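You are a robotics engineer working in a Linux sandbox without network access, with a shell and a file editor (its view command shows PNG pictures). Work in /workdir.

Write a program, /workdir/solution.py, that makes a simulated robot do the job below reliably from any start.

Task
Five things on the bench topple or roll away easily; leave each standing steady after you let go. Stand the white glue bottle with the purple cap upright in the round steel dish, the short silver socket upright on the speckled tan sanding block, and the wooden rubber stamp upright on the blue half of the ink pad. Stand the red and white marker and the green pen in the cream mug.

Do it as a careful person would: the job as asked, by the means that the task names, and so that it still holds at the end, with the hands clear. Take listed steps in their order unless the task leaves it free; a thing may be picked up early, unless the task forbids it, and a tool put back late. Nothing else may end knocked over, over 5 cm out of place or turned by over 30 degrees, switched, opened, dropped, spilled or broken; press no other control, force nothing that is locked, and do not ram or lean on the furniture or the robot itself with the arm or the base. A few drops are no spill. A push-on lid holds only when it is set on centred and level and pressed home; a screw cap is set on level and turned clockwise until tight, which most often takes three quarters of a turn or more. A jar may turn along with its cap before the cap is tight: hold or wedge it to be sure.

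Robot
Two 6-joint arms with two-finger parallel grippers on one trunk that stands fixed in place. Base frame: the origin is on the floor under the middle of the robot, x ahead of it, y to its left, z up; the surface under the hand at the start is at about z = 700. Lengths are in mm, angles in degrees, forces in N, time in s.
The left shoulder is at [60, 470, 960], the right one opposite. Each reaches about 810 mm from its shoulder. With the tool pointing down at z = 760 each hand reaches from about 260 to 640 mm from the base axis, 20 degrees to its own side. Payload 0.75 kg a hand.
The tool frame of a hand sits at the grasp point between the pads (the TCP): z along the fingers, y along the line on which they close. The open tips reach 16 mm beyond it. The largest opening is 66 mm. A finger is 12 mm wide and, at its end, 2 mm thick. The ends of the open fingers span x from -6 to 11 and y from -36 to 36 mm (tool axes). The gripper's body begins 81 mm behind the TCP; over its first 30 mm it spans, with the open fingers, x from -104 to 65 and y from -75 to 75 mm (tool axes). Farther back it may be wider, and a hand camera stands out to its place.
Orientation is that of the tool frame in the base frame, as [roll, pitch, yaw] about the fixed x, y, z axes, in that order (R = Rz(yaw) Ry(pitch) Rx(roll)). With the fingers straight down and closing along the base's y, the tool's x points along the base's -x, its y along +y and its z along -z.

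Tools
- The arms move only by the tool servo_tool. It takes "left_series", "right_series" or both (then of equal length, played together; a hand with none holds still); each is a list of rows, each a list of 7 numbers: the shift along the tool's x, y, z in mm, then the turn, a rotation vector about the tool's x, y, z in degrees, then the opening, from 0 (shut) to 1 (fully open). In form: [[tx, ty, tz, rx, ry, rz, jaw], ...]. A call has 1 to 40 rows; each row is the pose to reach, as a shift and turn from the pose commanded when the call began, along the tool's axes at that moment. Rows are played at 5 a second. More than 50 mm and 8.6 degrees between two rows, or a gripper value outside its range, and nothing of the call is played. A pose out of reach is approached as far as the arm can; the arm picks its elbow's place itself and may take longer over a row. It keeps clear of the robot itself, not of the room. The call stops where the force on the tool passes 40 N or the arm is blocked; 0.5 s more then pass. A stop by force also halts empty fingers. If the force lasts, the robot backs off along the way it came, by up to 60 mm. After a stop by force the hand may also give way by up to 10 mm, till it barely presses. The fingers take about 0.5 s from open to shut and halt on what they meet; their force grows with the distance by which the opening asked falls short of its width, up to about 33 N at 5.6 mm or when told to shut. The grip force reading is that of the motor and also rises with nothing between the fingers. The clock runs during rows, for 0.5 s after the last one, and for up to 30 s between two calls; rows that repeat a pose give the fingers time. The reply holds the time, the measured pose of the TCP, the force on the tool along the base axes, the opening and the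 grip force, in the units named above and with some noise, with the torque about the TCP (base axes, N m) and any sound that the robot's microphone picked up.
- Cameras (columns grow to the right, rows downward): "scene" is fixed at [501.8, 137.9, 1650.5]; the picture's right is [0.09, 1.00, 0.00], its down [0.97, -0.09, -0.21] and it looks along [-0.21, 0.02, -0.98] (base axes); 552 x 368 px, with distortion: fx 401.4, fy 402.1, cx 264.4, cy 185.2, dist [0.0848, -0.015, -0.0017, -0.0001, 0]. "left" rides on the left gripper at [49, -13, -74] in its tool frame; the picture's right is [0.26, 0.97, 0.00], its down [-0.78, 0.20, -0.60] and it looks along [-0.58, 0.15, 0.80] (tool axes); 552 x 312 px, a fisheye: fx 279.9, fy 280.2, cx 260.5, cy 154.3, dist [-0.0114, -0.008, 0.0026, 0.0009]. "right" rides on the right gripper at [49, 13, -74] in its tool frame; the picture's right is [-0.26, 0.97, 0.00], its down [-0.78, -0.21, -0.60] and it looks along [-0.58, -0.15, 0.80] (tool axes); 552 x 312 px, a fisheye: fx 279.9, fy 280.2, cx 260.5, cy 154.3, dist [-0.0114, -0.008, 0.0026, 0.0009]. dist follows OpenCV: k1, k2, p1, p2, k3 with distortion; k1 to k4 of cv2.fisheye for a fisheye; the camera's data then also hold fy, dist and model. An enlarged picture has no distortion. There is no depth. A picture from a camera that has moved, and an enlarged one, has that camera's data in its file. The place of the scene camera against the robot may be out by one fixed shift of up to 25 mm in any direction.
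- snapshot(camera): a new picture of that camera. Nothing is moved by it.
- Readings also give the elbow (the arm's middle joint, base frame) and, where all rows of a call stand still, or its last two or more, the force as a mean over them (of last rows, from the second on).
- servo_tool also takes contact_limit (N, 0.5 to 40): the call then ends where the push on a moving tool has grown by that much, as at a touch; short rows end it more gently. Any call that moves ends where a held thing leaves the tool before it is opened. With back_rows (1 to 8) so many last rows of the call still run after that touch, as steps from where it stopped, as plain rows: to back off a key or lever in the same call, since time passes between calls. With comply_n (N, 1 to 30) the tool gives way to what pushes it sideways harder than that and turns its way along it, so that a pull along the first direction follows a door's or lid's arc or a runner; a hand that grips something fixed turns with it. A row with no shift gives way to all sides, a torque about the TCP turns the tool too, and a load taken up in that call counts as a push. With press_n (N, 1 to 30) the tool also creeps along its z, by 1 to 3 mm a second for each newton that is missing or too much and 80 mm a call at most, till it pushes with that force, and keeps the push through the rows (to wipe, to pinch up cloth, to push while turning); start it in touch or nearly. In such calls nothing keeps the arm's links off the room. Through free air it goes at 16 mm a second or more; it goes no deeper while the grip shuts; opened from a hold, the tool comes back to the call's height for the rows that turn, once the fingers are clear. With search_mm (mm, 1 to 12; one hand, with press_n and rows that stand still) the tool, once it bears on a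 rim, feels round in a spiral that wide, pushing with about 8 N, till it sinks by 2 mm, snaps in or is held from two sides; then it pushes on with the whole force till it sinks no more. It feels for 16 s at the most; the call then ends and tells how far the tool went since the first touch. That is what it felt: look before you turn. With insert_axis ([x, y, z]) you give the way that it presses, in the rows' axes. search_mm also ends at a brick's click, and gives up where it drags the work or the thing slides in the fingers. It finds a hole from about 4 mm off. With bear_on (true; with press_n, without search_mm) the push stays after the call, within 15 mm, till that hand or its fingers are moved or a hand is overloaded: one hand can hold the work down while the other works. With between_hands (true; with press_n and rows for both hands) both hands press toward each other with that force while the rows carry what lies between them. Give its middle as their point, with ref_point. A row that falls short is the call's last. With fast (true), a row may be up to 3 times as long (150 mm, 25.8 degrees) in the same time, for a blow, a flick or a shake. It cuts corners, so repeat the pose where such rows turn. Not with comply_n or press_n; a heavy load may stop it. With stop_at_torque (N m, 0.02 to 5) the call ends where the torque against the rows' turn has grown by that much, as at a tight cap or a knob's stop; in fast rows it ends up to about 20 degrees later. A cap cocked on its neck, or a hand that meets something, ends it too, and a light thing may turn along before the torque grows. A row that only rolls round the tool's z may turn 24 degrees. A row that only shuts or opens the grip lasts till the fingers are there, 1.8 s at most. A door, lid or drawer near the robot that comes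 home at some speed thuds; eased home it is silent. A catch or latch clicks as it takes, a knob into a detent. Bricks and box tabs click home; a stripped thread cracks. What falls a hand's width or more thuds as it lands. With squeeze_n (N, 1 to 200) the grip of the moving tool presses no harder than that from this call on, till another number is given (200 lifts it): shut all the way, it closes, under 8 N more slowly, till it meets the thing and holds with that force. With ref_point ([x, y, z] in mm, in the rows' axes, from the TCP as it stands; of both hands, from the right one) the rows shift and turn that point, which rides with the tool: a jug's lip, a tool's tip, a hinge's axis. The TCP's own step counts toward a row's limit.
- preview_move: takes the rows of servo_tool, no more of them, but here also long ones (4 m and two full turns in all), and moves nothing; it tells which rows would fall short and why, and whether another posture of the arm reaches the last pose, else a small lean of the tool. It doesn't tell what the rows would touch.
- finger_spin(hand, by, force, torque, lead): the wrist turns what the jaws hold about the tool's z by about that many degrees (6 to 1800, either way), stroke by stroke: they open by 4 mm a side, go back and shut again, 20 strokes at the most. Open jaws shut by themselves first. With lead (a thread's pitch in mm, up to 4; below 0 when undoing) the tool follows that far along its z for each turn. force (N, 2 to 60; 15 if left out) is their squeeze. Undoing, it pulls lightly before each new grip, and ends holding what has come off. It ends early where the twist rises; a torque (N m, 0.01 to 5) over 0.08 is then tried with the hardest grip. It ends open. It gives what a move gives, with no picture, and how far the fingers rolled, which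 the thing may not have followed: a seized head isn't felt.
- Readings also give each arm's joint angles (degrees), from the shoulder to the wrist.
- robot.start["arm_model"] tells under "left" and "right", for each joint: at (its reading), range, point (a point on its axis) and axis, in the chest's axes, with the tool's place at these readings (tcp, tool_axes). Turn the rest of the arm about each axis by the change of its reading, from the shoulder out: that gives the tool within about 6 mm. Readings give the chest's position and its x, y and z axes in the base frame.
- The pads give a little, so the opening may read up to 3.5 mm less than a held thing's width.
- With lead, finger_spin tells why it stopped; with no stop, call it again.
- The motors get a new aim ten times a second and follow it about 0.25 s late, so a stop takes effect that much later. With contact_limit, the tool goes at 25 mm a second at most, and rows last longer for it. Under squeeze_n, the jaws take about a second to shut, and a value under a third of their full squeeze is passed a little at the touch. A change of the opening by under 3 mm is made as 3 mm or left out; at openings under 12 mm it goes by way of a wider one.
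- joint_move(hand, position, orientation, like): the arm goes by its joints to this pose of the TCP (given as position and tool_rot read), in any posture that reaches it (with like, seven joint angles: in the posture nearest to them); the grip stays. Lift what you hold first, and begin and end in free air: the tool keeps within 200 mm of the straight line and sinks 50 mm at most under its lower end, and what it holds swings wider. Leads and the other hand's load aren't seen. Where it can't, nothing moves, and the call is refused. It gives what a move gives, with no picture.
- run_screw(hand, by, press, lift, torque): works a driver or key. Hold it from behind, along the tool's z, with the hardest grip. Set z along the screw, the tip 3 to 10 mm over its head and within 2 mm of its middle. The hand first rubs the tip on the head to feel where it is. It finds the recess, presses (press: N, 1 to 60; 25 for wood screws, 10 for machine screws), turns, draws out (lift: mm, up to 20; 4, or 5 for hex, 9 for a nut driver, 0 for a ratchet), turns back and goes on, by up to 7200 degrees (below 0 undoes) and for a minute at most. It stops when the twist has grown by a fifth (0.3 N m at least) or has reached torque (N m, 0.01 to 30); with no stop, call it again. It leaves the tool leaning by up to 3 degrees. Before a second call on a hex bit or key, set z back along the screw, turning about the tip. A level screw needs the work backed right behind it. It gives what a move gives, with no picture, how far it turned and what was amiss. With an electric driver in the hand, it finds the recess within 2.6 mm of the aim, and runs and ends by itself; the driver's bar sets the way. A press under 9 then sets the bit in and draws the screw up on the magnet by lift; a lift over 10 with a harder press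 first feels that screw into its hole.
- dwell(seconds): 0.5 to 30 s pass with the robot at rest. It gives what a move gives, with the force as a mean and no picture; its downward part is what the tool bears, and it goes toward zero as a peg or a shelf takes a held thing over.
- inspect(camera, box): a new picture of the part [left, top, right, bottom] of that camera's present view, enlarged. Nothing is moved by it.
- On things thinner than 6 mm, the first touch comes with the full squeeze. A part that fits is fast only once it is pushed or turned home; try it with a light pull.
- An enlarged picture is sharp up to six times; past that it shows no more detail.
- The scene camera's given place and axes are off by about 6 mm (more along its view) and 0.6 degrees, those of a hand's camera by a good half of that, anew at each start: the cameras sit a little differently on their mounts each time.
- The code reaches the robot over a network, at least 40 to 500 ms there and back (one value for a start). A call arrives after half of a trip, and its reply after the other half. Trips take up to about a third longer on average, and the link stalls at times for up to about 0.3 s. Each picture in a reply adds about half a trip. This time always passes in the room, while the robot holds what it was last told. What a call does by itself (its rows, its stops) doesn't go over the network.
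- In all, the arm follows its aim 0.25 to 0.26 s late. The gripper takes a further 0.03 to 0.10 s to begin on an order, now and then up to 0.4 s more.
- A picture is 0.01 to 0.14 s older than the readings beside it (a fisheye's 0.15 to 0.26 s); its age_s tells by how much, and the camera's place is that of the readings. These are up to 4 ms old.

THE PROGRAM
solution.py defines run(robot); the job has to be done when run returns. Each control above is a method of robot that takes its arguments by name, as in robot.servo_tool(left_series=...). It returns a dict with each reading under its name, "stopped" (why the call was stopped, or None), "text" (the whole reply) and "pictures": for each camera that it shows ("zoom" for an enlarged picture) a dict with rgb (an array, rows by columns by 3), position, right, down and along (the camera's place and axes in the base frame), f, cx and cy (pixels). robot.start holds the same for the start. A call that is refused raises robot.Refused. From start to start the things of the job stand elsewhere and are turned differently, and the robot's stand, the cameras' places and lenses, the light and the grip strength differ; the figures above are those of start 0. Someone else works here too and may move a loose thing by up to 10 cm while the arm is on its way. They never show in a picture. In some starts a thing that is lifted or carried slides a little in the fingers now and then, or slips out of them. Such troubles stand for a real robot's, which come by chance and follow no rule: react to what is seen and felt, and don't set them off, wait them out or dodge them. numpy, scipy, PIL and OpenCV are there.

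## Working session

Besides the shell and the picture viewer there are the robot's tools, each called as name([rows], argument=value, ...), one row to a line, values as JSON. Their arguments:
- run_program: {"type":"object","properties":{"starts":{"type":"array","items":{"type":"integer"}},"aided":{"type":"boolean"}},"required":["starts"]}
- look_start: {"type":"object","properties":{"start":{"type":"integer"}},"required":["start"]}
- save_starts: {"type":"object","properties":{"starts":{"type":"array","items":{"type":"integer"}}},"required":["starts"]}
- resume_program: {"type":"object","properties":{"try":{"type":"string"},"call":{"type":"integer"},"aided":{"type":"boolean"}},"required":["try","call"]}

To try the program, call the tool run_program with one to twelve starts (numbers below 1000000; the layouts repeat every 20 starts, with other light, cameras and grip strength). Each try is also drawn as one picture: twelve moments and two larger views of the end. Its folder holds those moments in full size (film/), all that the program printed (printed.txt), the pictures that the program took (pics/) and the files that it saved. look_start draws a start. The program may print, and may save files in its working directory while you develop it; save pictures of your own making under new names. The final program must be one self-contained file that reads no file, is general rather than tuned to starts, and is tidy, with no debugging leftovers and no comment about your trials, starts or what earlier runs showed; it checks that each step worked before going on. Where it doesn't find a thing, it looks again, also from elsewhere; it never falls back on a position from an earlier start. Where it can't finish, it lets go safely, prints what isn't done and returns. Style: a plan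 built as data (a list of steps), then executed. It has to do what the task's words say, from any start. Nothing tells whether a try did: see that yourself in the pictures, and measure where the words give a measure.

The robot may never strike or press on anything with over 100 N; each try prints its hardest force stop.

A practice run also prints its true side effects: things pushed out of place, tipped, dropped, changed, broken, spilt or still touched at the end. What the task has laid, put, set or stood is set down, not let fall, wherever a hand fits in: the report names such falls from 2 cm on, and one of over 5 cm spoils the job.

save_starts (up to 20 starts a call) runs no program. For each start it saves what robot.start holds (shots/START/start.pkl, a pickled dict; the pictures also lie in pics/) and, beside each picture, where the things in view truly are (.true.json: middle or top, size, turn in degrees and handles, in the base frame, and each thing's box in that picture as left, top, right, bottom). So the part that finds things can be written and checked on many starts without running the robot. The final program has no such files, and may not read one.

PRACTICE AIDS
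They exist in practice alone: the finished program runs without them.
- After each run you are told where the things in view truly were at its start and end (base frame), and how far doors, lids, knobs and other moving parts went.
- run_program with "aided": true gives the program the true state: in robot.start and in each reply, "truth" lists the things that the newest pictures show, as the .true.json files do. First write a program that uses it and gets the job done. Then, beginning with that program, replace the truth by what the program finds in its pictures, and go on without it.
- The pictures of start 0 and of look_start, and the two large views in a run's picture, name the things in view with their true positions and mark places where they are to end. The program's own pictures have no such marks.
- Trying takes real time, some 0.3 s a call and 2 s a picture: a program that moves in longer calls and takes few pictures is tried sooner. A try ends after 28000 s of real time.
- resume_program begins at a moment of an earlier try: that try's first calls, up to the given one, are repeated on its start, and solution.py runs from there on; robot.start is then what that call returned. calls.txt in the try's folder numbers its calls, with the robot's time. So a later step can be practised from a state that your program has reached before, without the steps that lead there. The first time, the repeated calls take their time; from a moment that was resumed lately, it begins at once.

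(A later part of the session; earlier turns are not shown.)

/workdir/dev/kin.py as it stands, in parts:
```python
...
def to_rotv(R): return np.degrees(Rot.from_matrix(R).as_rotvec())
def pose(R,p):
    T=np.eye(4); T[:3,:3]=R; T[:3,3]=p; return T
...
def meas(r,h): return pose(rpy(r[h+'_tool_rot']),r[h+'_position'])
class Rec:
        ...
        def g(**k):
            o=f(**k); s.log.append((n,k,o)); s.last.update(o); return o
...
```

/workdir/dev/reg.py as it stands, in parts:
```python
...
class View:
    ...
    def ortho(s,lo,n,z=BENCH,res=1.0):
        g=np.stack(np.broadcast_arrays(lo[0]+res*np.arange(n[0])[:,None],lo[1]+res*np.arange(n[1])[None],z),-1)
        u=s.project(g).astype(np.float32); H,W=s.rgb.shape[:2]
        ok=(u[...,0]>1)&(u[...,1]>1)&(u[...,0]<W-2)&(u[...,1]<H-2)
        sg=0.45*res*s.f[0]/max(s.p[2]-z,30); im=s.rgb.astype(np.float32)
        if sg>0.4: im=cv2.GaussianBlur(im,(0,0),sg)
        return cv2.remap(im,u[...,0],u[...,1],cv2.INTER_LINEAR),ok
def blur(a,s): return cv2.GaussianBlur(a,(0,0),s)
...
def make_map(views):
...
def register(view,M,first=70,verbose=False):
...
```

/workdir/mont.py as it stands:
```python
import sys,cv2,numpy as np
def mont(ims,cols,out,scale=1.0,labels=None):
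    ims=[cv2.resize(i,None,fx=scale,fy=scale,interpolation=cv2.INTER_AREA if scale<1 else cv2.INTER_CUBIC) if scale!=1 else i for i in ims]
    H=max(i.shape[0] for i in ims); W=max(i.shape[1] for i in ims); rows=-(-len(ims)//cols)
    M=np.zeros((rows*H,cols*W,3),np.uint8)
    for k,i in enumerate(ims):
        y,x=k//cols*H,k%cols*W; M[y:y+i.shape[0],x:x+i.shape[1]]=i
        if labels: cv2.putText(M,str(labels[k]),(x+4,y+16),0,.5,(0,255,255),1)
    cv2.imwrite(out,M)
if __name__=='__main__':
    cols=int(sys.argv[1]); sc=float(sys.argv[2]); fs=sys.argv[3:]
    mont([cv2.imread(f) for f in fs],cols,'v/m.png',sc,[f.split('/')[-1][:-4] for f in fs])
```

run_program(starts=[1,4,7,10,13,17], aided=true)

```text
start 1: the program ran to its end; ended at 63 s after 53 calls; force stops 0; side effects: none; picture: runs/005_start1/film.png
truly, at the start (base frame, mm): glue bottle middle [311.0, -70.0, 787.0], turned -16.0 degrees; screw dish top [550.0, 10.0, 714.0], turned -90.0 degrees; 19 mm socket middle [425.0, 84.0, 714.0], turned 132.0 degrees; sanding block middle [600.0, 150.0, 715.0], turned -90.0 degrees; rubber stamp middle [574.0, 282.0, 739.0], turned 23.0 degrees; ink pad top [467.0, 418.0, 714.0], turned -86.0 degrees; marker pen middle [309.0, 42.0, 709.0], turned 81.0 degrees; mug middle [470.0, 190.0, 747.0], turned 168.0 degrees; pen middle [294.0, 270.0, 705.0], turned -72.0 degrees; spray bottle trigger middle [544.0, -216.0, 925.0], turned to -0.0 degrees (shut 0.0, open 20.0); steel parts dish middle [550.0, 10.0, 721.0], turned -90.0 degrees; spare plate screw middle [544.0, -92.0, 704.0], turned -70.0 degrees; spray bottle middle [580.0, -210.0, 835.0], turned 10.0 degrees; spare plate screw middle [528.0, -154.0, 704.0], turned 170.0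 degrees; spare plate screw middle [574.0, -108.0, 704.0], turned 40.0 degrees; parts drawer middle [417.0, 80.0, 591.0], slid to 0.0 (shut 0.0, open 330.0)
truly, at the end (base frame, mm): glue bottle middle [311.0, -70.0, 787.0], turned -16.0 degrees; screw dish top [550.0, 10.0, 714.0], turned -90.0 degrees; 19 mm socket middle [425.0, 84.0, 714.0], turned 132.0 degrees; sanding block middle [600.0, 150.0, 715.0], turned -90.0 degrees; rubber stamp middle [574.0, 282.0, 739.0], turned 23.0 degrees; ink pad top [467.0, 418.0, 714.0], turned -86.0 degrees; marker pen middle [309.0, 42.0, 709.0], turned 81.0 degrees; mug middle [470.0, 190.0, 747.0], turned 168.0 degrees; pen middle [294.0, 270.0, 705.0], turned -72.0 degrees
truly, parts that move: spray bottle trigger turns from 0 (shut) to 20 (open) degrees: -0 at the start, -0 to -0 on the way, -0 at the end; parts drawer slides from 0 (shut) to 330 (open) mm: 0 at the start, 0 to 0 on the way, 0 at the end; tool drawer slides from 0 (shut) to 330 (open) mm: 0 at the start, 0 to 0 on the way, 0 at the end; spare castor wheel turns from 0 (shut) to 360 (open) degrees: -0 at the start, -0 to -0 on the way, -0 at the end

start 4: the program ran to its end; ended at 63 s after 53 calls; force stops 0; side effects: none; picture: runs/005_start4/film.png
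truly, at the start (base frame, mm): glue bottle middle [253.0, -164.0, 787.0], turned -32.0 degrees; screw dish top [500.0, -40.0, 714.0], turned -90.0 degrees; 19 mm socket middle [324.0, 150.0, 714.0], turned 97.0 degrees; sanding block middle [550.0, 100.0, 715.0], turned -90.0 degrees; rubber stamp middle [583.0, 231.0, 739.0], turned -139.0 degrees; ink pad top [316.0, 350.0, 714.0], turned -88.0 degrees; marker pen middle [278.0, -34.0, 709.0], turned 98.0 degrees; mug middle [438.0, 120.0, 747.0], turned 0.0 degrees; pen middle [362.0, 224.0, 705.0], turned -16.0 degrees; spray bottle trigger middle [494.0, -266.0, 925.0], turned to -0.0 degrees (shut 0.0, open 20.0); steel parts dish middle [500.0, -40.0, 721.0], turned -90.0 degrees; spare plate screw middle [494.0, -142.0, 704.0], turned -70.0 degrees; spray bottle middle [530.0, -260.0, 835.0], turned 10.0 degrees; spare plate screw middle [478.0, -204.0, 704.0], turned 170.0 degrees; spare plate screw middle [524.0, -158.0, 704.0], turned 40.0 degrees; ink pad middle [352.0, 352.0, 708.0], turned -88.0 degrees
truly, at the end (base frame, mm): glue bottle middle [253.0, -164.0, 787.0], turned -32.0 degrees; screw dish top [500.0, -40.0, 714.0], turned -90.0 degrees; 19 mm socket middle [324.0, 150.0, 714.0], turned 97.0 degrees; sanding block middle [550.0, 100.0, 715.0], turned -90.0 degrees; rubber stamp middle [583.0, 231.0, 739.0], turned -139.0 degrees; ink pad top [316.0, 350.0, 714.0], turned -88.0 degrees; marker pen middle [278.0, -34.0, 709.0], turned 98.0 degrees; mug middle [438.0, 120.0, 747.0], turned 0.0 degrees; pen middle [362.0, 224.0, 705.0], turned -16.0 degrees
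truly, parts that move: spray bottle trigger turns from 0 (shut) to 20 (open) degrees: -0 at the start, -0 to -0 on the way, -0 at the end; parts drawer slides from 0 (shut) to 330 (open) mm: 0 at the start, 0 to 0 on the way, 0 at the end; tool drawer slides from 0 (shut) to 330 (open) mm: 0 at the start, 0 to 0 on the way, 0 at the end

start 7: the program ran to its end; ended at 68 s after 53 calls; force stops 0; side effects: none; picture: runs/005_start7/film.png
truly, at the start (base frame, mm): glue bottle middle [414.0, -279.0, 787.0], turned 20.0 degrees; screw dish top [550.0, -240.0, 714.0], turned -90.0 degrees; 19 mm socket middle [423.0, -181.0, 714.0], turned -107.0 degrees; sanding block middle [600.0, -100.0, 715.0], turned -90.0 degrees; rubber stamp middle [575.0, 55.0, 739.0], turned 122.0 degrees; ink pad top [471.0, 133.0, 714.0], turned 92.0 degrees; marker pen middle [298.0, -234.0, 709.0], turned 94.0 degrees; mug middle [417.0, -75.0, 747.0], turned -177.0 degrees; pen middle [399.0, -2.0, 705.0], turned 4.0 degrees; spray bottle trigger middle [544.0, -466.0, 925.0], turned to -0.0 degrees (shut 0.0, open 20.0); ink pad middle [435.0, 131.0, 708.0], turned 92.0 degrees; spray bottle middle [580.0, -460.0, 835.0], turned 10.0 degrees; spare plate screw middle [544.0, -342.0, 704.0], turned -70.0 degrees; steel parts dish middle [550.0, -240.0, 721.0], turned -90.0 degrees; spare plate screw middle [528.0, -404.0, 704.0], turned 170.0 degrees; spare plate screw middle [574.0, -358.0, 704.0], turned 40.0 degrees
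truly, at the end (base frame, mm): glue bottle middle [414.0, -279.0, 787.0], turned 20.0 degrees; screw dish top [550.0, -240.0, 714.0], turned -90.0 degrees; 19 mm socket middle [423.0, -181.0, 714.0], turned -107.0 degrees; sanding block middle [600.0, -100.0, 715.0], turned -90.0 degrees; rubber stamp middle [575.0, 55.0, 739.0], turned 122.0 degrees; ink pad top [471.0, 133.0, 714.0], turned 92.0 degrees; marker pen middle [298.0, -234.0, 709.0], turned 94.0 degrees; mug middle [417.0, -75.0, 747.0], turned -177.0 degrees; pen middle [399.0, -2.0, 705.0], turned 4.0 degrees
truly, parts that move: spray bottle trigger turns from 0 (shut) to 20 (open) degrees: -0 at the start, -0 to -0 on the way, -0 at the end; parts drawer slides from 0 (shut) to 330 (open) mm: 0 at the start, 0 to 0 on the way, 0 at the end; tool drawer slides from 0 (shut) to 330 (open) mm: 0 at the start, 0 to 0 on the way, 0 at the end; spare castor wheel turns from 0 (shut) to 360 (open) degrees: -0 at the start, -0 to -0 on the way, -0 at the end

start 10: the program ran to its end; ended at 69 s after 53 calls; force stops 0; side effects: none; picture: runs/005_start10/film.png
truly, at the start (base frame, mm): glue bottle middle [276.0, -343.0, 787.0], turned 144.0 degrees; screw dish top [500.0, -290.0, 714.0], turned -90.0 degrees; 19 mm socket middle [339.0, -185.0, 714.0], turned 96.0 degrees; sanding block middle [550.0, -150.0, 715.0], turned -90.0 degrees; rubber stamp middle [502.0, 37.0, 739.0], turned -143.0 degrees; ink pad top [357.0, 113.0, 714.0], turned 90.0 degrees; marker pen middle [244.0, -184.0, 709.0], turned -34.0 degrees; mug middle [418.0, -82.0, 747.0], turned -163.0 degrees; pen middle [258.0, -101.0, 705.0], turned -13.0 degrees; ink pad middle [321.0, 113.0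, 708.0], turned 90.0 degrees; spray bottle trigger middle [494.0, -516.0, 925.0], turned to -0.0 degrees (shut 0.0, open 20.0); steel parts dish middle [500.0, -290.0, 721.0], turned -90.0 degrees
truly, at the end (base frame, mm): glue bottle middle [276.0, -343.0, 787.0], turned 144.0 degrees; screw dish top [500.0, -290.0, 714.0], turned -90.0 degrees; 19 mm socket middle [339.0, -185.0, 714.0], turned 96.0 degrees; sanding block middle [550.0, -150.0, 715.0], turned -90.0 degrees; rubber stamp middle [502.0, 37.0, 739.0], turned -143.0 degrees; ink pad top [357.0, 113.0, 714.0], turned 90.0 degrees; marker pen middle [244.0, -184.0, 709.0], turned -34.0 degrees; mug middle [418.0, -82.0, 747.0], turned -163.0 degrees; pen middle [258.0, -101.0, 705.0], turned -13.0 degrees
truly, parts that move: spray bottle trigger turns from 0 (shut) to 20 (open) degrees: -0 at the start, -0 to -0 on the way, -0 at the end; tool drawer slides from 0 (shut) to 330 (open) mm: 0 at the start, 0 to 0 on the way, 0 at the end; parts drawer slides from 0 (shut) to 330 (open) mm: 0 at the start, 0 to 0 on the way, 0 at the end; spare castor wheel turns from 0 (shut) to 360 (open) degrees: -0 at the start, -0 to -0 on the way, -0 at the end

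start 13: the program ran to its end; ended at 75 s after 53 calls; force stops 0; side effects: none; picture: runs/005_start13/film.png
truly, at the start (base frame, mm): glue bottle middle [378.0, -66.0, 787.0], turned -37.0 degrees; screw dish top [512.0, 5.0, 714.0], turned 1.0 degrees; 19 mm socket middle [486.0, 183.0, 714.0], turned -97.0 degrees; sanding block middle [600.0, 150.0, 715.0], turned -90.0 degrees; rubber stamp middle [575.0, 336.0, 739.0], turned 4.0 degrees; ink pad top [400.0, 388.0, 714.0], turned -74.0 degrees; marker pen middle [375.0, 51.0, 709.0], turned 90.0 degrees; mug middle [418.0, 210.0, 747.0], turned -88.0 degrees; pen middle [264.0, 281.0, 705.0], turned -86.0 degrees; spray bottle trigger middle [544.0, -216.0, 925.0], turned to -0.0 degrees (shut 0.0, open 20.0); steel parts dish middle [512.0, 5.0, 721.0], turned 1.0 degrees; spray bottle middle [580.0, -210.0, 835.0], turned 10.0 degrees; spare plate screw middle [544.0, -92.0, 704.0], turned -70.0 degrees; spare plate screw middle [528.0, -154.0, 704.0], turned 170.0 degrees; spare plate screw middle [574.0, -108.0, 704.0], turned 40.0 degrees; ink pad middle [435.0, 398.0, 708.0], turned -74.0 degrees
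truly, at the end (base frame, mm): glue bottle middle [378.0, -66.0, 787.0], turned -37.0 degrees; screw dish top [512.0, 5.0, 714.0], turned 1.0 degrees; 19 mm socket middle [486.0, 183.0, 714.0], turned -97.0 degrees; sanding block middle [600.0, 150.0, 715.0], turned -90.0 degrees; rubber stamp middle [575.0, 336.0, 739.0], turned 4.0 degrees; ink pad top [400.0, 388.0, 714.0], turned -74.0 degrees; marker pen middle [375.0, 51.0, 709.0], turned 90.0 degrees; mug middle [321.0, 180.0, 747.0], turned -96.0 degrees; pen middle [264.0, 281.0, 705.0], turned -86.0 degrees
truly, parts that move: spray bottle trigger turns from 0 (shut) to 20 (open) degrees: -0 at the start, -0 to -0 on the way, -0 at the end; spare castor wheel turns from 0 (shut) to 360 (open) degrees: -0 at the start, -0 to -0 on the way, -0 at the end; parts drawer slides from 0 (shut) to 330 (open) mm: 0 at the start, 0 to 0 on the way, 0 at the end; tool drawer slides from 0 (shut) to 330 (open) mm: 0 at the start, 0 to 0 on the way, 0 at the end; lever keeper screw turns from 0 (shut) to 1080 (open) degrees: 0 at the start, 0 to 0 on the way, 0 at the end

start 17: the program ran to its end; ended at 53 s after 50 calls; force stops 0; side effects: none; picture: runs/005_start17/film.png
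truly, at the start (base frame, mm): glue bottle middle [231.0, -384.0, 787.0], turned -1.0 degrees; screw dish top [500.0, -340.0, 714.0], turned -90.0 degrees; 19 mm socket middle [489.0, -181.0, 714.0], turned -155.0 degrees; sanding block middle [550.0, -200.0, 715.0], turned -90.0 degrees; rubber stamp middle [569.0, -83.0, 739.0], turned -34.0 degrees; ink pad top [445.0, 57.0, 714.0], turned -15.0 degrees; marker pen middle [233.0, -278.0, 709.0], turned -60.0 degrees; mug middle [385.0, -159.0, 747.0], turned -17.0 degrees; pen middle [255.0, -37.0, 705.0], turned 111.0 degrees; spray bottle trigger middle [494.0, -566.0, 925.0], turned to -0.0 degrees (shut 0.0, open 20.0); spray bottle middle [530.0, -560.0, 835.0], turned 10.0 degrees; ink pad middle [454.0, 92.0, 708.0], turned -15.0 degrees; spare plate screw middle [493.0, -442.0, 704.0], turned -70.0 degrees; spare plate screw middle [478.0, -504.0, 704.0], turned 170.0 degrees; steel parts dish middle [500.0, -340.0, 721.0], turned -90.0 degrees; spare plate screw middle [524.0, -458.0, 704.0], turned 40.0 degrees
truly, at the end (base frame, mm): glue bottle middle [231.0, -384.0, 787.0], turned -1.0 degrees; screw dish top [500.0, -340.0, 714.0], turned -90.0 degrees; 19 mm socket middle [489.0, -181.0, 714.0], turned -155.0 degrees; sanding block middle [550.0, -200.0, 715.0], turned -90.0 degrees; rubber stamp middle [569.0, -83.0, 739.0], turned -34.0 degrees; ink pad top [445.0, 57.0, 714.0], turned -15.0 degrees; marker pen middle [233.0, -278.0, 709.0], turned -60.0 degrees; mug middle [385.0, -159.0, 747.0], turned -17.0 degrees; pen middle [255.0, -37.0, 705.0], turned 111.0 degrees
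truly, parts that move: spray bottle trigger turns from 0 (shut) to 20 (open) degrees: -0 at the start, -0 to -0 on the way, -0 at the end; spare castor wheel turns from 0 (shut) to 360 (open) degrees: -0 at the start, -0 to -0 on the way, -0 at the end; parts drawer slides from 0 (shut) to 330 (open) mm: 0 at the start, 0 to 0 on the way, 0 at the end; raised staple slides from 0 (shut) to 4 (open) mm: 0 at the start, 0 to 0 on the way, 0 at the end; tool drawer slides from 0 (shut) to 330 (open) mm: 0 at the start, 0 to 0 on the way, 0 at the end
```

```bash
cd /workdir; python3 - <<'E'
import pickle,cv2
from mont import mont
L=pickle.load(open(f'runs/005_start13/log.pkl','rb')); prev=None; last={}
for i,(n,k,o) in enumerate(L):
    last.update(o)
    for t in o.get('truth',[]):
        if t['name']=='mug' and t['centre']!=prev: prev=t['centre']; print(i,n,prev,last['time'],last['left_position'],last['right_position'])
print([(i,o['left_position']) for i,(n,k,o) in enumerate(L[:30]) if n=='servo_tool'])
ims=[];lab=[]
for s,names in ((1,['glue bottle','19 mm socket','rubber stamp','pen']),(10,['glue bottle','19 mm socket','rubber stamp','marker pen']),(17,['19 mm socket','rubber stamp','ink pad','steel parts dish'])):
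    L=pickle.load(open(f'runs/005_start{s}/log.pkl','rb'))
    for i,(n,k,o) in enumerate(L):
        if k.get('thing') in names: ims.append(L[i+1][2]['pictures']['zoom']['rgb'][:,:,::-1]); lab.append(f"{s} {k['thing']}")
mont(ims,4,'v/m.png',.8,lab)
E
```

```text
0 start [418.0, 210.0, 747.0] 0.0 [388.0, 360.9, 1096.7] [352.9, -27.7, 1017.7]
15 servo_tool [346.0, 189.0, 747.0] 17.7 [464.5, 198.1, 826.5] [44.9, -278.7, 1075.9]
16 snapshot [321.0, 180.0, 747.0] 17.7 [464.5, 198.1, 826.5] [44.9, -278.7, 1075.9]
[(13, [259.0, 253.1, 1058.3]), (14, [443.2, 211.3, 983.2]), (15, [464.5, 198.1, 826.5]), (18, [446.1, 209.7, 963.2]), (19, [527.2, 347.9, 984.2]), (20, [550.4, 343.5, 836.5]), (23, [530.3, 347.5, 963.7]), (24, [346.8, 91.1, 981.3]), (25, [360.2, 72.5, 926.4]), (28, [347.0, 89.5, 963.5]), (29, [231.1, 307.1, 987.4])]
```

View /workdir/v/m.png

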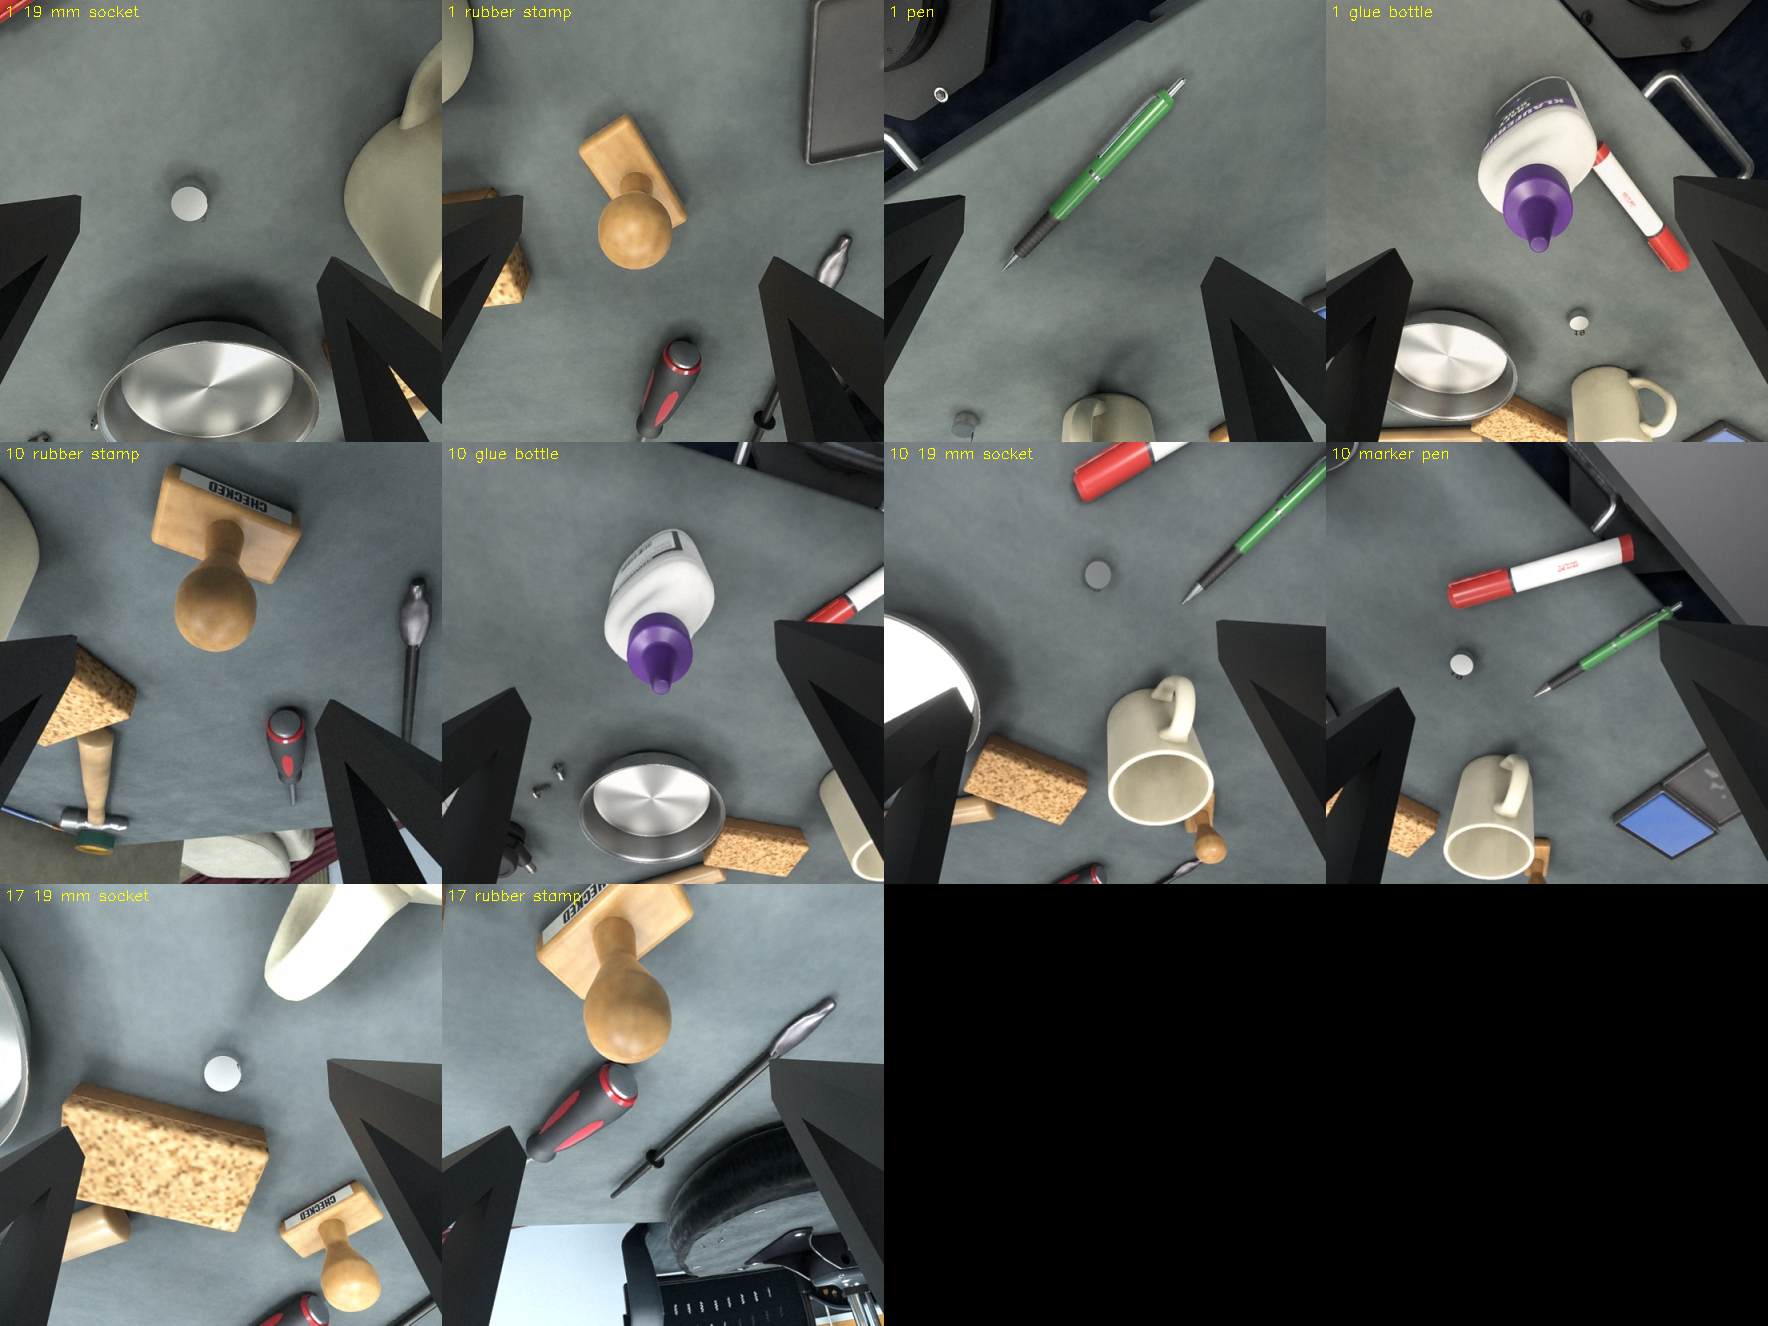

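```bash
cd /workdir
cat > t6.py <<'E'
import json,pickle,numpy as np,cv2
names=['glue bottle','marker pen','pen','ink pad','rubber stamp','sanding block','mug','spray bottle']
H={n:np.zeros((200,200)) for n in names}
for i in range(20):
    s=pickle.load(open(f'shots/{i}/start.pkl','rb'))
    for c in ('scene','left','right'):
        im=s['pictures'][c]['rgb'].astype(np.float32); L=np.log(im+10); u=L[...,0]-L[...,1]; v=L[...,2]-L[...,1]; g=L.mean(2)
        m=(u>-.25)&(u<-.03)&(np.abs(v)<.15)&(g>np.log(80))&(g<np.log(200))
        if m.mean()<.05: continue
        u0,v0,g0=np.median(u[m]),np.median(v[m]),np.median(g[m])
        if c=='scene' or i<6: print(i,c[0],np.round([u0,v0],2),int(np.exp(g0)-10),round(m.mean(),2),end=' | ')
        for t in json.load(open(f'shots/{i}/pics/000_{c}.true.json'))['things']:
            if t['name'] in H and 'box' in t:
                b=np.maximum(t['box'],0); sl=np.s_[b[1]:b[3],b[0]:b[2]]; k=g[sl]>np.log(50)
                H[t['name']]+=np.histogram2d((v[sl]-v0)[k],(u[sl]-u0)[k],200,[[-1.25,1.25],[-1,1.5]])[0]
ims=[]
for n in names:
    im=cv2.applyColorMap(np.clip(np.log1p(H[n])*45,0,255).astype(np.uint8),cv2.COLORMAP_INFERNO); im=cv2.resize(im,None,fx=2,fy=2,interpolation=0)
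    for t in np.arange(-1,1.5,.25):
        cv2.line(im,(int((t+1)*160),0),(int((t+1)*160),400),(0,200,0) if abs(t)<.01 else (70,70,70)); cv2.line(im,(0,int((t+1.25)*160)),(400,int((t+1.25)*160)),(0,200,0) if abs(t)<.01 else (70,70,70))
    ims.append(im)
from mont import mont; mont(ims,4,'v/m.png',1,names)
E
python3 t6.py
```

```text
0 s [-0.07  0.02] 124 0.64 | 0 l [-0.05  0.  ] 137 0.42 | 0 r [-0.08  0.02] 168 0.31 | 1 s [-0.04 -0.03] 118 0.13 | 1 l [-0.07 -0.03] 132 0.44 | 1 r [-0.04 -0.06] 127 0.19 | 2 s [-0.04  0.01] 100 0.11 | 2 l [-0.04  0.  ] 142 0.31 | 2 r [-0.04  0.01] 124 0.09 | 3 s [-0.07 -0.02] 128 0.38 | 3 l [-0.05 -0.03] 136 0.45 | 3 r [-0.04 -0.05] 138 0.09 | 4 s [-0.07  0.  ] 115 0.32 | 4 l [-0.11  0.04] 118 0.49 | 4 r [-0.11  0.05] 134 0.48 | 5 s [-0.04 -0.04] 110 0.25 | 5 l [-0.04 -0.01] 117 0.18 | 6 s [-0.06  0.01] 113 0.55 | 7 s [-0.05 -0.01] 115 0.32 | 8 s [-0.04 -0.02] 109 0.16 | 9 s [-0.04 -0.04] 109 0.19 | 10 s [-0.06  0.04] 103 0.62 | 11 s [-0.06 -0.01] 126 0.34 | 12 s [-0.04 -0.03] 108 0.11 | 13 s [-0.06  0.01] 114 0.34 | 14 s [-0.07  0.01] 128 0.27 | 15 s [-0.07  0.01] 113 0.27 | 16 s [-0.05 -0.01] 115 0.27 | 17 s [-0.06  0.05] 124 0.32 | 18 s [-0.04  0.01] 113 0.19 | 19 s [-0.08  0.  ] 116 0.31 | 
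```

View /workdir/v/m.png

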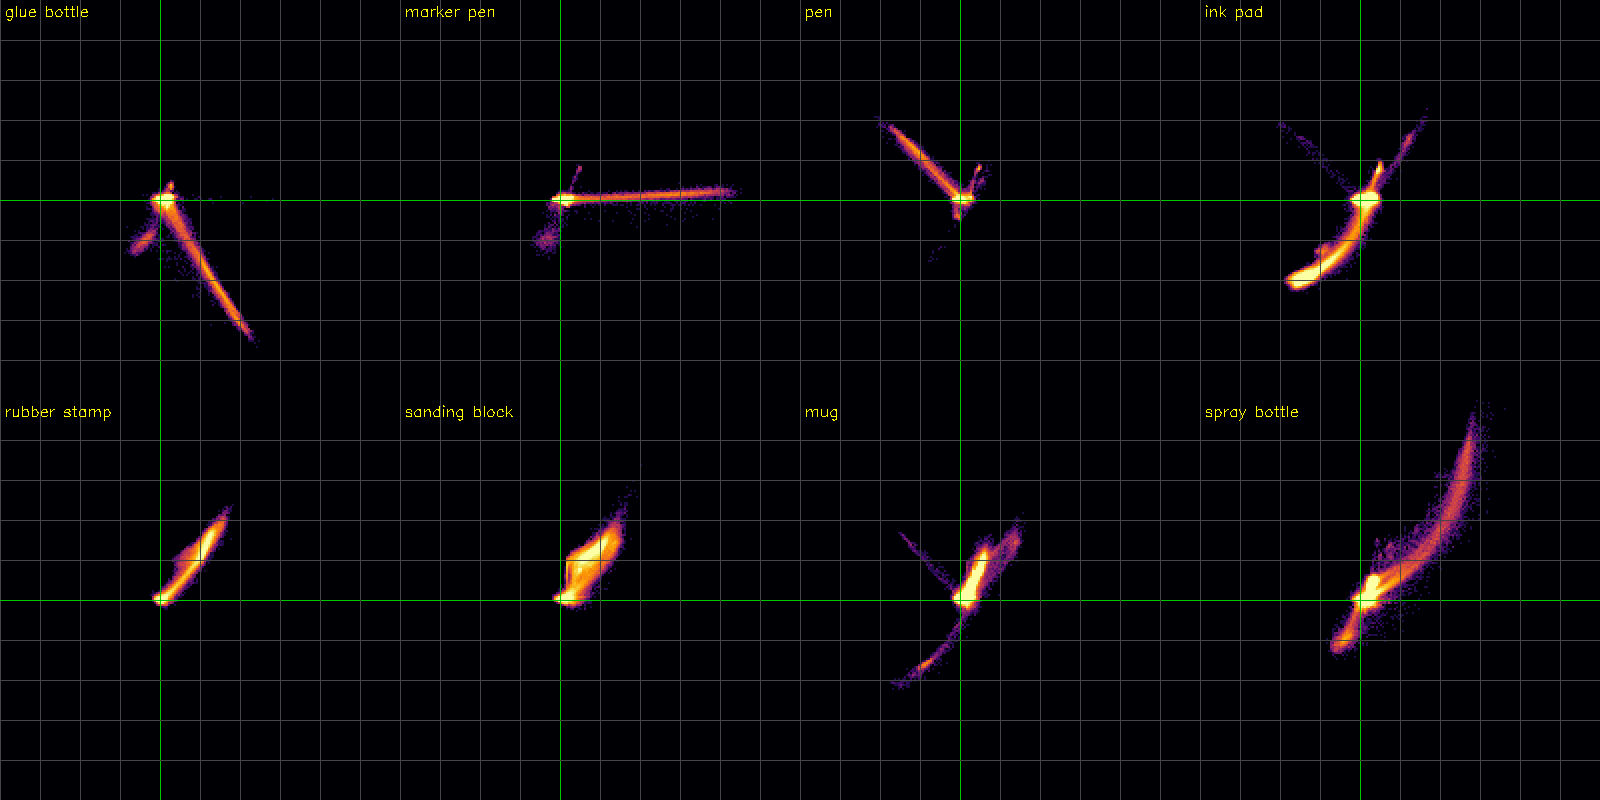

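```bash
cd /workdir; cat > t7.py <<'E'
import pickle,sys,time; sys.path.insert(0,'dev')
import reg; from reg import *
np.set_printoptions(suppress=True,linewidth=200,precision=2)
def mk(s1,s2):
    def grain(im,ok):
        L=np.log(im+6); g=L.mean(2); sm=blur(g,1.2)
        chroma=blur(L-g[...,None],1.5)
        edge=np.hypot(cv2.Sobel(sm,-1,1,0),cv2.Sobel(sm,-1,0,1))/8
        m=ok&(edge<0.022)&(np.abs(chroma).max(2)<0.16)&(sm>np.log(50))&(sm<np.log(240))
        m=cv2.erode(m.astype(np.uint8),np.ones((5,5),np.uint8)).astype(np.float32)
        d=blur(g*m,s1)/(blur(m,s1)+1e-4)-blur(g*m,s2)/(blur(m,s2)+1e-4)
        d=d*m; d=d-m*blur(d,s2)/(blur(m,s2)+1e-4)
        sd=np.sqrt(blur(d*d,8)/(blur(m,8)+1e-4))
        return (np.clip(d/(sd+0.0005),-2.5,2.5)*m).astype(np.float32),m
    return grain
D={s:pickle.load(open(f'runs/005_start{s}/log.pkl','rb')) for s in (1,4,7,10,13,17)}
for s1,s2 in ((.7,2.5),(1.1,3),(1.1,4.5),(1.6,4),(1.6,7)):
    reg.grain=mk(s1,s2); out={0:[],1:[]}; dif=[]
    for s,L in D.items():
        M=make_map([View(o['pictures']['zoom']) for n,k,o in L if n=='inspect' and k['camera']=='scene']); last={}
        for i,(n,k,o) in enumerate(L):
            last.update(o)
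            if 'thing' in k:
                h=k['camera']; T=meas(last,h); P=[]
                for j,v in enumerate((View(o['pictures'][h]),View(L[i+1][2]['pictures']['zoom']))):
                    w,info=register(v,M)
                    if w is not None: out[j].append([info['inl'],info['inl']/info['n'],info['q'],info['rms']]); P.append(pose(w.R,w.p)@np.linalg.inv(pose(v.R,v.p))@T)
                if len(P)==2: dif.append([np.linalg.norm((P[0]-P[1])[:3,3]),np.linalg.norm(to_rotv(P[0][:3,:3]@P[1][:3,:3].T))])
    print(s1,s2,[(len(o),np.median(o,0),np.min(o,0)) for o in out.values()],np.median(dif,0),np.percentile(dif,90,axis=0))
E
python3 t7.py; python3 -c "
import pickle
L=pickle.load(open('runs/005_start1/log.pkl','rb'))
for n,k,o in L[:18]:
    if n=='inspect': p=o['pictures']['zoom']; print(k['box'],p['f'],p['cx'],p['cy'],p['rgb'].shape,p['rgb'].mean().round())
"
```

```text
0.7 2.5 [(38, array([36.5 ,  0.96,  0.43,  0.34]), array([19.  ,  0.7 ,  0.35,  0.23])), (38, array([25.  ,  1.  ,  0.55,  0.2 ]), array([11.  ,  0.8 ,  0.42,  0.09]))] [0.6  0.12] [1.32 0.28]
1.1 3 [(39, array([38.  ,  0.94,  0.48,  0.39]), array([19.  ,  0.78,  0.38,  0.22])), (41, array([25.  ,  1.  ,  0.59,  0.25]), array([10.  ,  0.8 ,  0.48,  0.13]))] [0.57 0.12] [1.39 0.24]
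1.1 4.5 [(42, array([39.  ,  0.92,  0.55,  0.44]), array([20.  ,  0.71,  0.48,  0.32])), (41, array([25.  ,  1.  ,  0.63,  0.28]), array([10.  ,  0.89,  0.56,  0.19]))] [0.75 0.13] [1.55 0.27]
1.6 4 [(42, array([39.  ,  0.9 ,  0.52,  0.45]), array([20.  ,  0.69,  0.45,  0.31])), (41, array([25.  ,  1.  ,  0.6 ,  0.32]), array([10.  ,  0.89,  0.52,  0.22]))] [0.82 0.14] [1.56 0.28]
1.6 7 [(42, array([35.  ,  0.82,  0.6 ,  0.52]), array([18.  ,  0.65,  0.52,  0.36])), (42, array([24.5 ,  0.97,  0.65,  0.45]), array([8.  , 0.83, 0.48, 0.25]))] [0.88 0.2 ] [1.68 0.32]
[0, 0, 184, 124] 1123.6 784.7 551.1 (372, 552, 3) 105.0
[184, 0, 368, 124] 1111.4 241.5 551.1 (372, 552, 3) 140.0
[368, 0, 552, 124] 1123.6 -293.4 549.8 (372, 552, 3) 165.0
[0, 122, 184, 246] 1111.8 782.2 189.3 (372, 552, 3) 81.0
[184, 122, 368, 246] 1107.5 241.4 189.6 (372, 552, 3) 128.0
[368, 122, 552, 246] 1114.8 -286.8 189.3 (372, 552, 3) 130.0
[0, 244, 184, 368] 1120.6 784.2 -173.4 (372, 552, 3) 89.0
[184, 244, 368, 368] 1109.9 241.4 -173.1 (372, 552, 3) 112.0
[368, 244, 552, 368] 1121.3 -291.7 -172.8 (372, 552, 3) 69.0
[130, 20, 400, 200] 476.5 264.7 370.8 (552, 552, 3) 104.0
```

```bash
cd /workdir; mkdir -p src; cat > src/a_base.py <<'E'
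"""Stand the glue bottle, the socket and the stamp on their places, and two pens in the mug.

The scene camera finds the things and maps the grain of the bench top. A hand's camera matches
that grain, which tells where the hand truly is among the things. Lengths are in mm, angles in
degrees; a pose is a 4 x 4 matrix in the frame of that map, where the bench top is at z = BENCH.
"""
from dataclasses import dataclass

import cv2
import numpy as np
from scipy.ndimage import map_coordinates
from scipy.optimize import least_squares
from scipy.spatial import cKDTree
from scipy.spatial.transform import Rotation

PLAN = [
    ("bottle", "dish"),
    ("socket", "block"),
    ("stamp", "pad"),
    ("marker", "mug"),
    ("pen", "mug"),
]
TRIES_PER_STEP = 7
BENCH = 700.0


class Setback(Exception):
    """A move or a check came out otherwise than planned."""


# ---------------------------------------------------------------------------------- geometry

UP = np.array([0.0, 0.0, 1.0])


def turn(x=0.0, y=0.0, z=0.0):
    """The pose that only turns, by a rotation vector."""
    T = np.eye(4)
    T[:3, :3] = cv2.Rodrigues(np.radians([x, y, z], dtype=float))[0]
    return T


def shift(x=0.0, y=0.0, z=0.0):
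    """The pose that only shifts."""
    T = np.eye(4)
    T[:3, 3] = x, y, z
    return T


def carried(T, points):
    """Points given in the frame (or frames) T, in the frame that T is given in."""
    return points @ np.swapaxes(T[..., :3, :3], -1, -2) + T[..., None, :3, 3]


def twist(A, B):
    """The shift and the rotation vector, along the common axes, that lead from pose A to B."""
    spin = Rotation.from_matrix(B[:3, :3] @ A[:3, :3].T).as_rotvec(degrees=True)
    return np.r_[B[:3, 3] - A[:3, 3], spin]


def nudged(T, step):
    """Pose T after a twist."""
    return shift(*(T[:3, 3] + step[:3])) @ turn(*step[3:]) @ shift(*-T[:3, 3]) @ T


def line(A, B, spacing=4.0):
    """Poses on the straight way from A to B."""
    step = twist(A, B)
    count = int(max(np.linalg.norm(step[:3]), 3 * np.linalg.norm(step[3:])) / spacing) + 2
    return np.array([nudged(A, step * part) for part in np.linspace(0, 1, count)])


def circle(radius, z, count=20):
    angle = np.linspace(0, 2 * np.pi, count, endpoint=False)
    return np.c_[radius * np.cos(angle), radius * np.sin(angle), np.full(count, float(z))]


def lathed(*profile):
    """Points on the round body with these (radius, z) corners."""
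    return np.vstack([circle(radius, z, 16) for radius, z in profile])


def grid(xs, ys, zs):
    return np.stack(np.meshgrid(xs, ys, zs, indexing="ij"), -1).reshape(-1, 3).astype(float)


def balls(centres, radius):
    return np.c_[centres, np.full(len(centres), float(radius))]


def blur(image, sigma):
    return cv2.GaussianBlur(image, (0, 0), sigma)


def ramp(value, low, high):
    return np.clip((value - low) / (high - low), 0, 1)


E
cat > src/d_kin.py <<'E'
# -------------------------------------------------------------------------------- kinematics

UPPER_ARM, FOREARM, HAND_LENGTH, ELBOW_OFFSET = 305.9, 300.0, 199.8, 11.23
JOINT_LOW = np.array([-150.0, -95.0, 22.0, -160.0, 12.0, -163.0])
JOINT_HIGH = np.array([150.0, 64.0, 160.0, 160.0, 118.0, 163.0])


def about(axis, angle):
    """Rotation matrices about the y (1) or the z (2) axis."""
    c, s = np.cos(np.radians(angle)), np.sin(np.radians(angle))
    R = np.zeros(np.shape(angle) + (3, 3))
    i, j = (2, 0) if axis == 1 else (0, 1)
    R[..., axis, axis], R[..., i, i], R[..., j, j], R[..., j, i], R[..., i, j] = 1, c, c, s, -s
    return R


def forward(shoulder, q):
    """The tool's pose, and a point on each joint's axis and its direction, at joint angles q."""
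    heading = about(2, q[..., 0])
    fore = heading @ about(1, q[..., 1] + q[..., 2])
    rolled = fore @ about(2, q[..., 3])
    R = rolled @ about(1, q[..., 4]) @ about(2, q[..., 5])
    elbow = shoulder + UPPER_ARM * (heading @ about(1, q[..., 1] + ELBOW_OFFSET))[..., 2]
    wrist = elbow + FOREARM * fore[..., 2]
    T = np.zeros(q.shape[:-1] + (4, 4))
    T[..., :3, :3], T[..., :3, 3], T[..., 3, 3] = R, wrist + HAND_LENGTH * R[..., 2], 1
    base = np.broadcast_to(shoulder, elbow.shape)
    points = np.stack([base, base, elbow, wrist, wrist, wrist], -2)
    axes = np.stack([heading[..., 2], heading[..., 1], heading[..., 1],
                     fore[..., 2], rolled[..., 1], R[..., 2]], -2)
    return T, points, axes


def inverse(shoulder, T):
    """Joint angles for tool poses, elbow up and wrist bent down; out of reach, the arm is straight."""
    d = T[..., :3, 3] - HAND_LENGTH * T[..., :3, 2] - shoulder
    far = np.minimum(np.linalg.norm(d, axis=-1), UPPER_ARM + FOREARM)
    pitch = np.arctan2(np.hypot(d[..., 0], d[..., 1]), d[..., 2])

    def corner(a, b):
        return np.arccos(np.clip((a * a + far * far - b * b) / (2 * a * far), -1, 1))

    heading = np.degrees(np.arctan2(d[..., 1], d[..., 0]))
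    upper = np.degrees(pitch - corner(UPPER_ARM, FOREARM)) - ELBOW_OFFSET
    fore = np.degrees(pitch + corner(FOREARM, UPPER_ARM))
    M = np.swapaxes(about(2, heading) @ about(1, fore), -1, -2) @ T[..., :3, :3]
    wrist = np.degrees([np.arctan2(M[..., 1, 2], M[..., 0, 2]), np.arccos(np.clip(M[..., 2, 2], -1, 1)),
                        np.arctan2(M[..., 2, 1], -M[..., 2, 0])])
    return np.stack([heading, upper, fore - upper, *wrist], -1)


def gravity(shoulder, q, load):
    """Roughly the torque (N m) that the arm's weight and a load (kg) put on each joint."""
    T, points, axes = forward(shoulder, q)
    tcp = T[..., :3, 3]
    torque = np.zeros(q.shape)
    for place, mass, joints in ((points[..., 2, :], 0.9, 2), (points[..., 3, :], 0.7, 3),
                                (tcp - 120 * T[..., :3, 2], 0.7, 6), (tcp, load, 6)):
        moment = np.cross(place[..., None, :] - points, -UP) * mass * 9.81e-3
        torque[..., :joints] += (moment * axes).sum(-1)[..., :joints]
    return torque


E
cat > t8.py <<'E'
import pickle,glob
exec(open('src/a_base.py').read()+open('src/d_kin.py').read())
np.set_printoptions(suppress=True,linewidth=200,precision=3)
def meas(r,h):
    T=shift(*r[h+'_position']); T[:3,:3]=Rotation.from_euler('xyz',r[h+'_tool_rot'],degrees=True).as_matrix(); return T
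rows=[]
for ri,f in enumerate(sorted(glob.glob('runs/00[35]_start*/log.pkl'))):
    L=pickle.load(open(f,'rb')); prev={}
    for n,k,o in L:
        if n=='servo_tool':
            h=k['hand']; S=np.array([60,470 if h=='left' else -470,960.]); qc=inverse(S,k['cmd']); qm=inverse(S,meas(o,h))
            assert np.abs(forward(S,qc)[0]-k['cmd']).max()<1e-6
            if h in prev:
                A=prev[h][0]; qb=inverse(S,nudged(k['cmd'],twist(k['cmd'],A)*0.15)); d=qc-qb
                rows.append((ri*2+(h=='left'),qm-qc,np.sign(d)*(np.abs(d)>.25)*(np.abs(qm-prev[h][1])>.3),gravity(S,qc,0),np.abs(qm-prev[h][1])))
            prev[h]=(k['cmd'],qm)
I,E,D,G,V=[np.array(a) for a in zip(*rows)]
for j in range(6):
    k=D[:,j]!=0; A=np.c_[np.ones(k.sum()),G[k,j],-D[k,j],-D[k,j]*np.abs(G[k,j])]
    x=np.linalg.lstsq(A,E[k,j],rcond=None)[0]; r=E[k,j]-A@x
    print(j,k.sum(),x,'rms',r.std().round(2),'G',G[k,j].min().round(1),G[k,j].max().round(1))
    if j in (1,2):
        for d in (1,-1): print('   ',d,np.array([r[(I[k]==i)&(D[k,j]==d)].mean() for i in np.unique(I) if ((I[k]==i)&(D[k,j]==d)).any()]).round(2))
import sys; sys.path.insert(0,'dev'); from reg import View; from mont import mont
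ims=[]
for i in (0,3,4,8,11,13):
    s=pickle.load(open(f'shots/{i}/start.pkl','rb')); v=View(s['pictures']['scene']); im,ok=v.ortho((-100,-650),(350,1300),z=833); im=(im[:,:,::-1]*ok[...,None]).astype(np.uint8).copy()
    for x in (100,150,200): cv2.line(im,(0,x+100),(1300,x+100),(0,255,255))
    ims.append(im)
mont(ims,2,'v/m.png',.6)
E
python3 t8.py
```

```text
0 103 [-0.019  0.     0.161  0.   ] rms 0.24 G 0.0 0.0
1 186 [0.085 0.157 0.486 0.087] rms 0.23 G 0.7 10.1
    1 [-0.03  0.01  0.1   0.08 -0.29  0.05 -0.05  0.07  0.27 -0.12  0.02 -0.16  0.    0.06 -0.07]
    -1 [ 0.03 -0.06 -0.06  0.06  0.03 -0.06  0.08 -0.37  0.4  -0.07 -0.07 -0.23  0.1   0.13  0.  ]
2 159 [-0.355  0.196 -0.29   0.197] rms 0.37 G 2.6 4.5
    1 [ 0.32  0.01  0.12 -0.06 -0.07  0.03 -0.09  0.46 -0.85 -0.12 -0.    0.07  0.17 -0.22  0.  ]
    -1 [ 0.01 -0.03 -0.08 -0.1  -0.1  -0.19  0.16  0.31 -0.09  0.37 -0.04  0.21 -0.07 -0.19 -0.09]
3 35 [ -0.01   20.928   0.162 -19.816] rms 0.33 G -0.2 0.1
4 187 [-0.032  0.28   0.267  0.267] rms 0.28 G -0.0 0.3
5 80 [-0.028  0.     0.192  0.   ] rms 0.37 G -0.0 0.0
```

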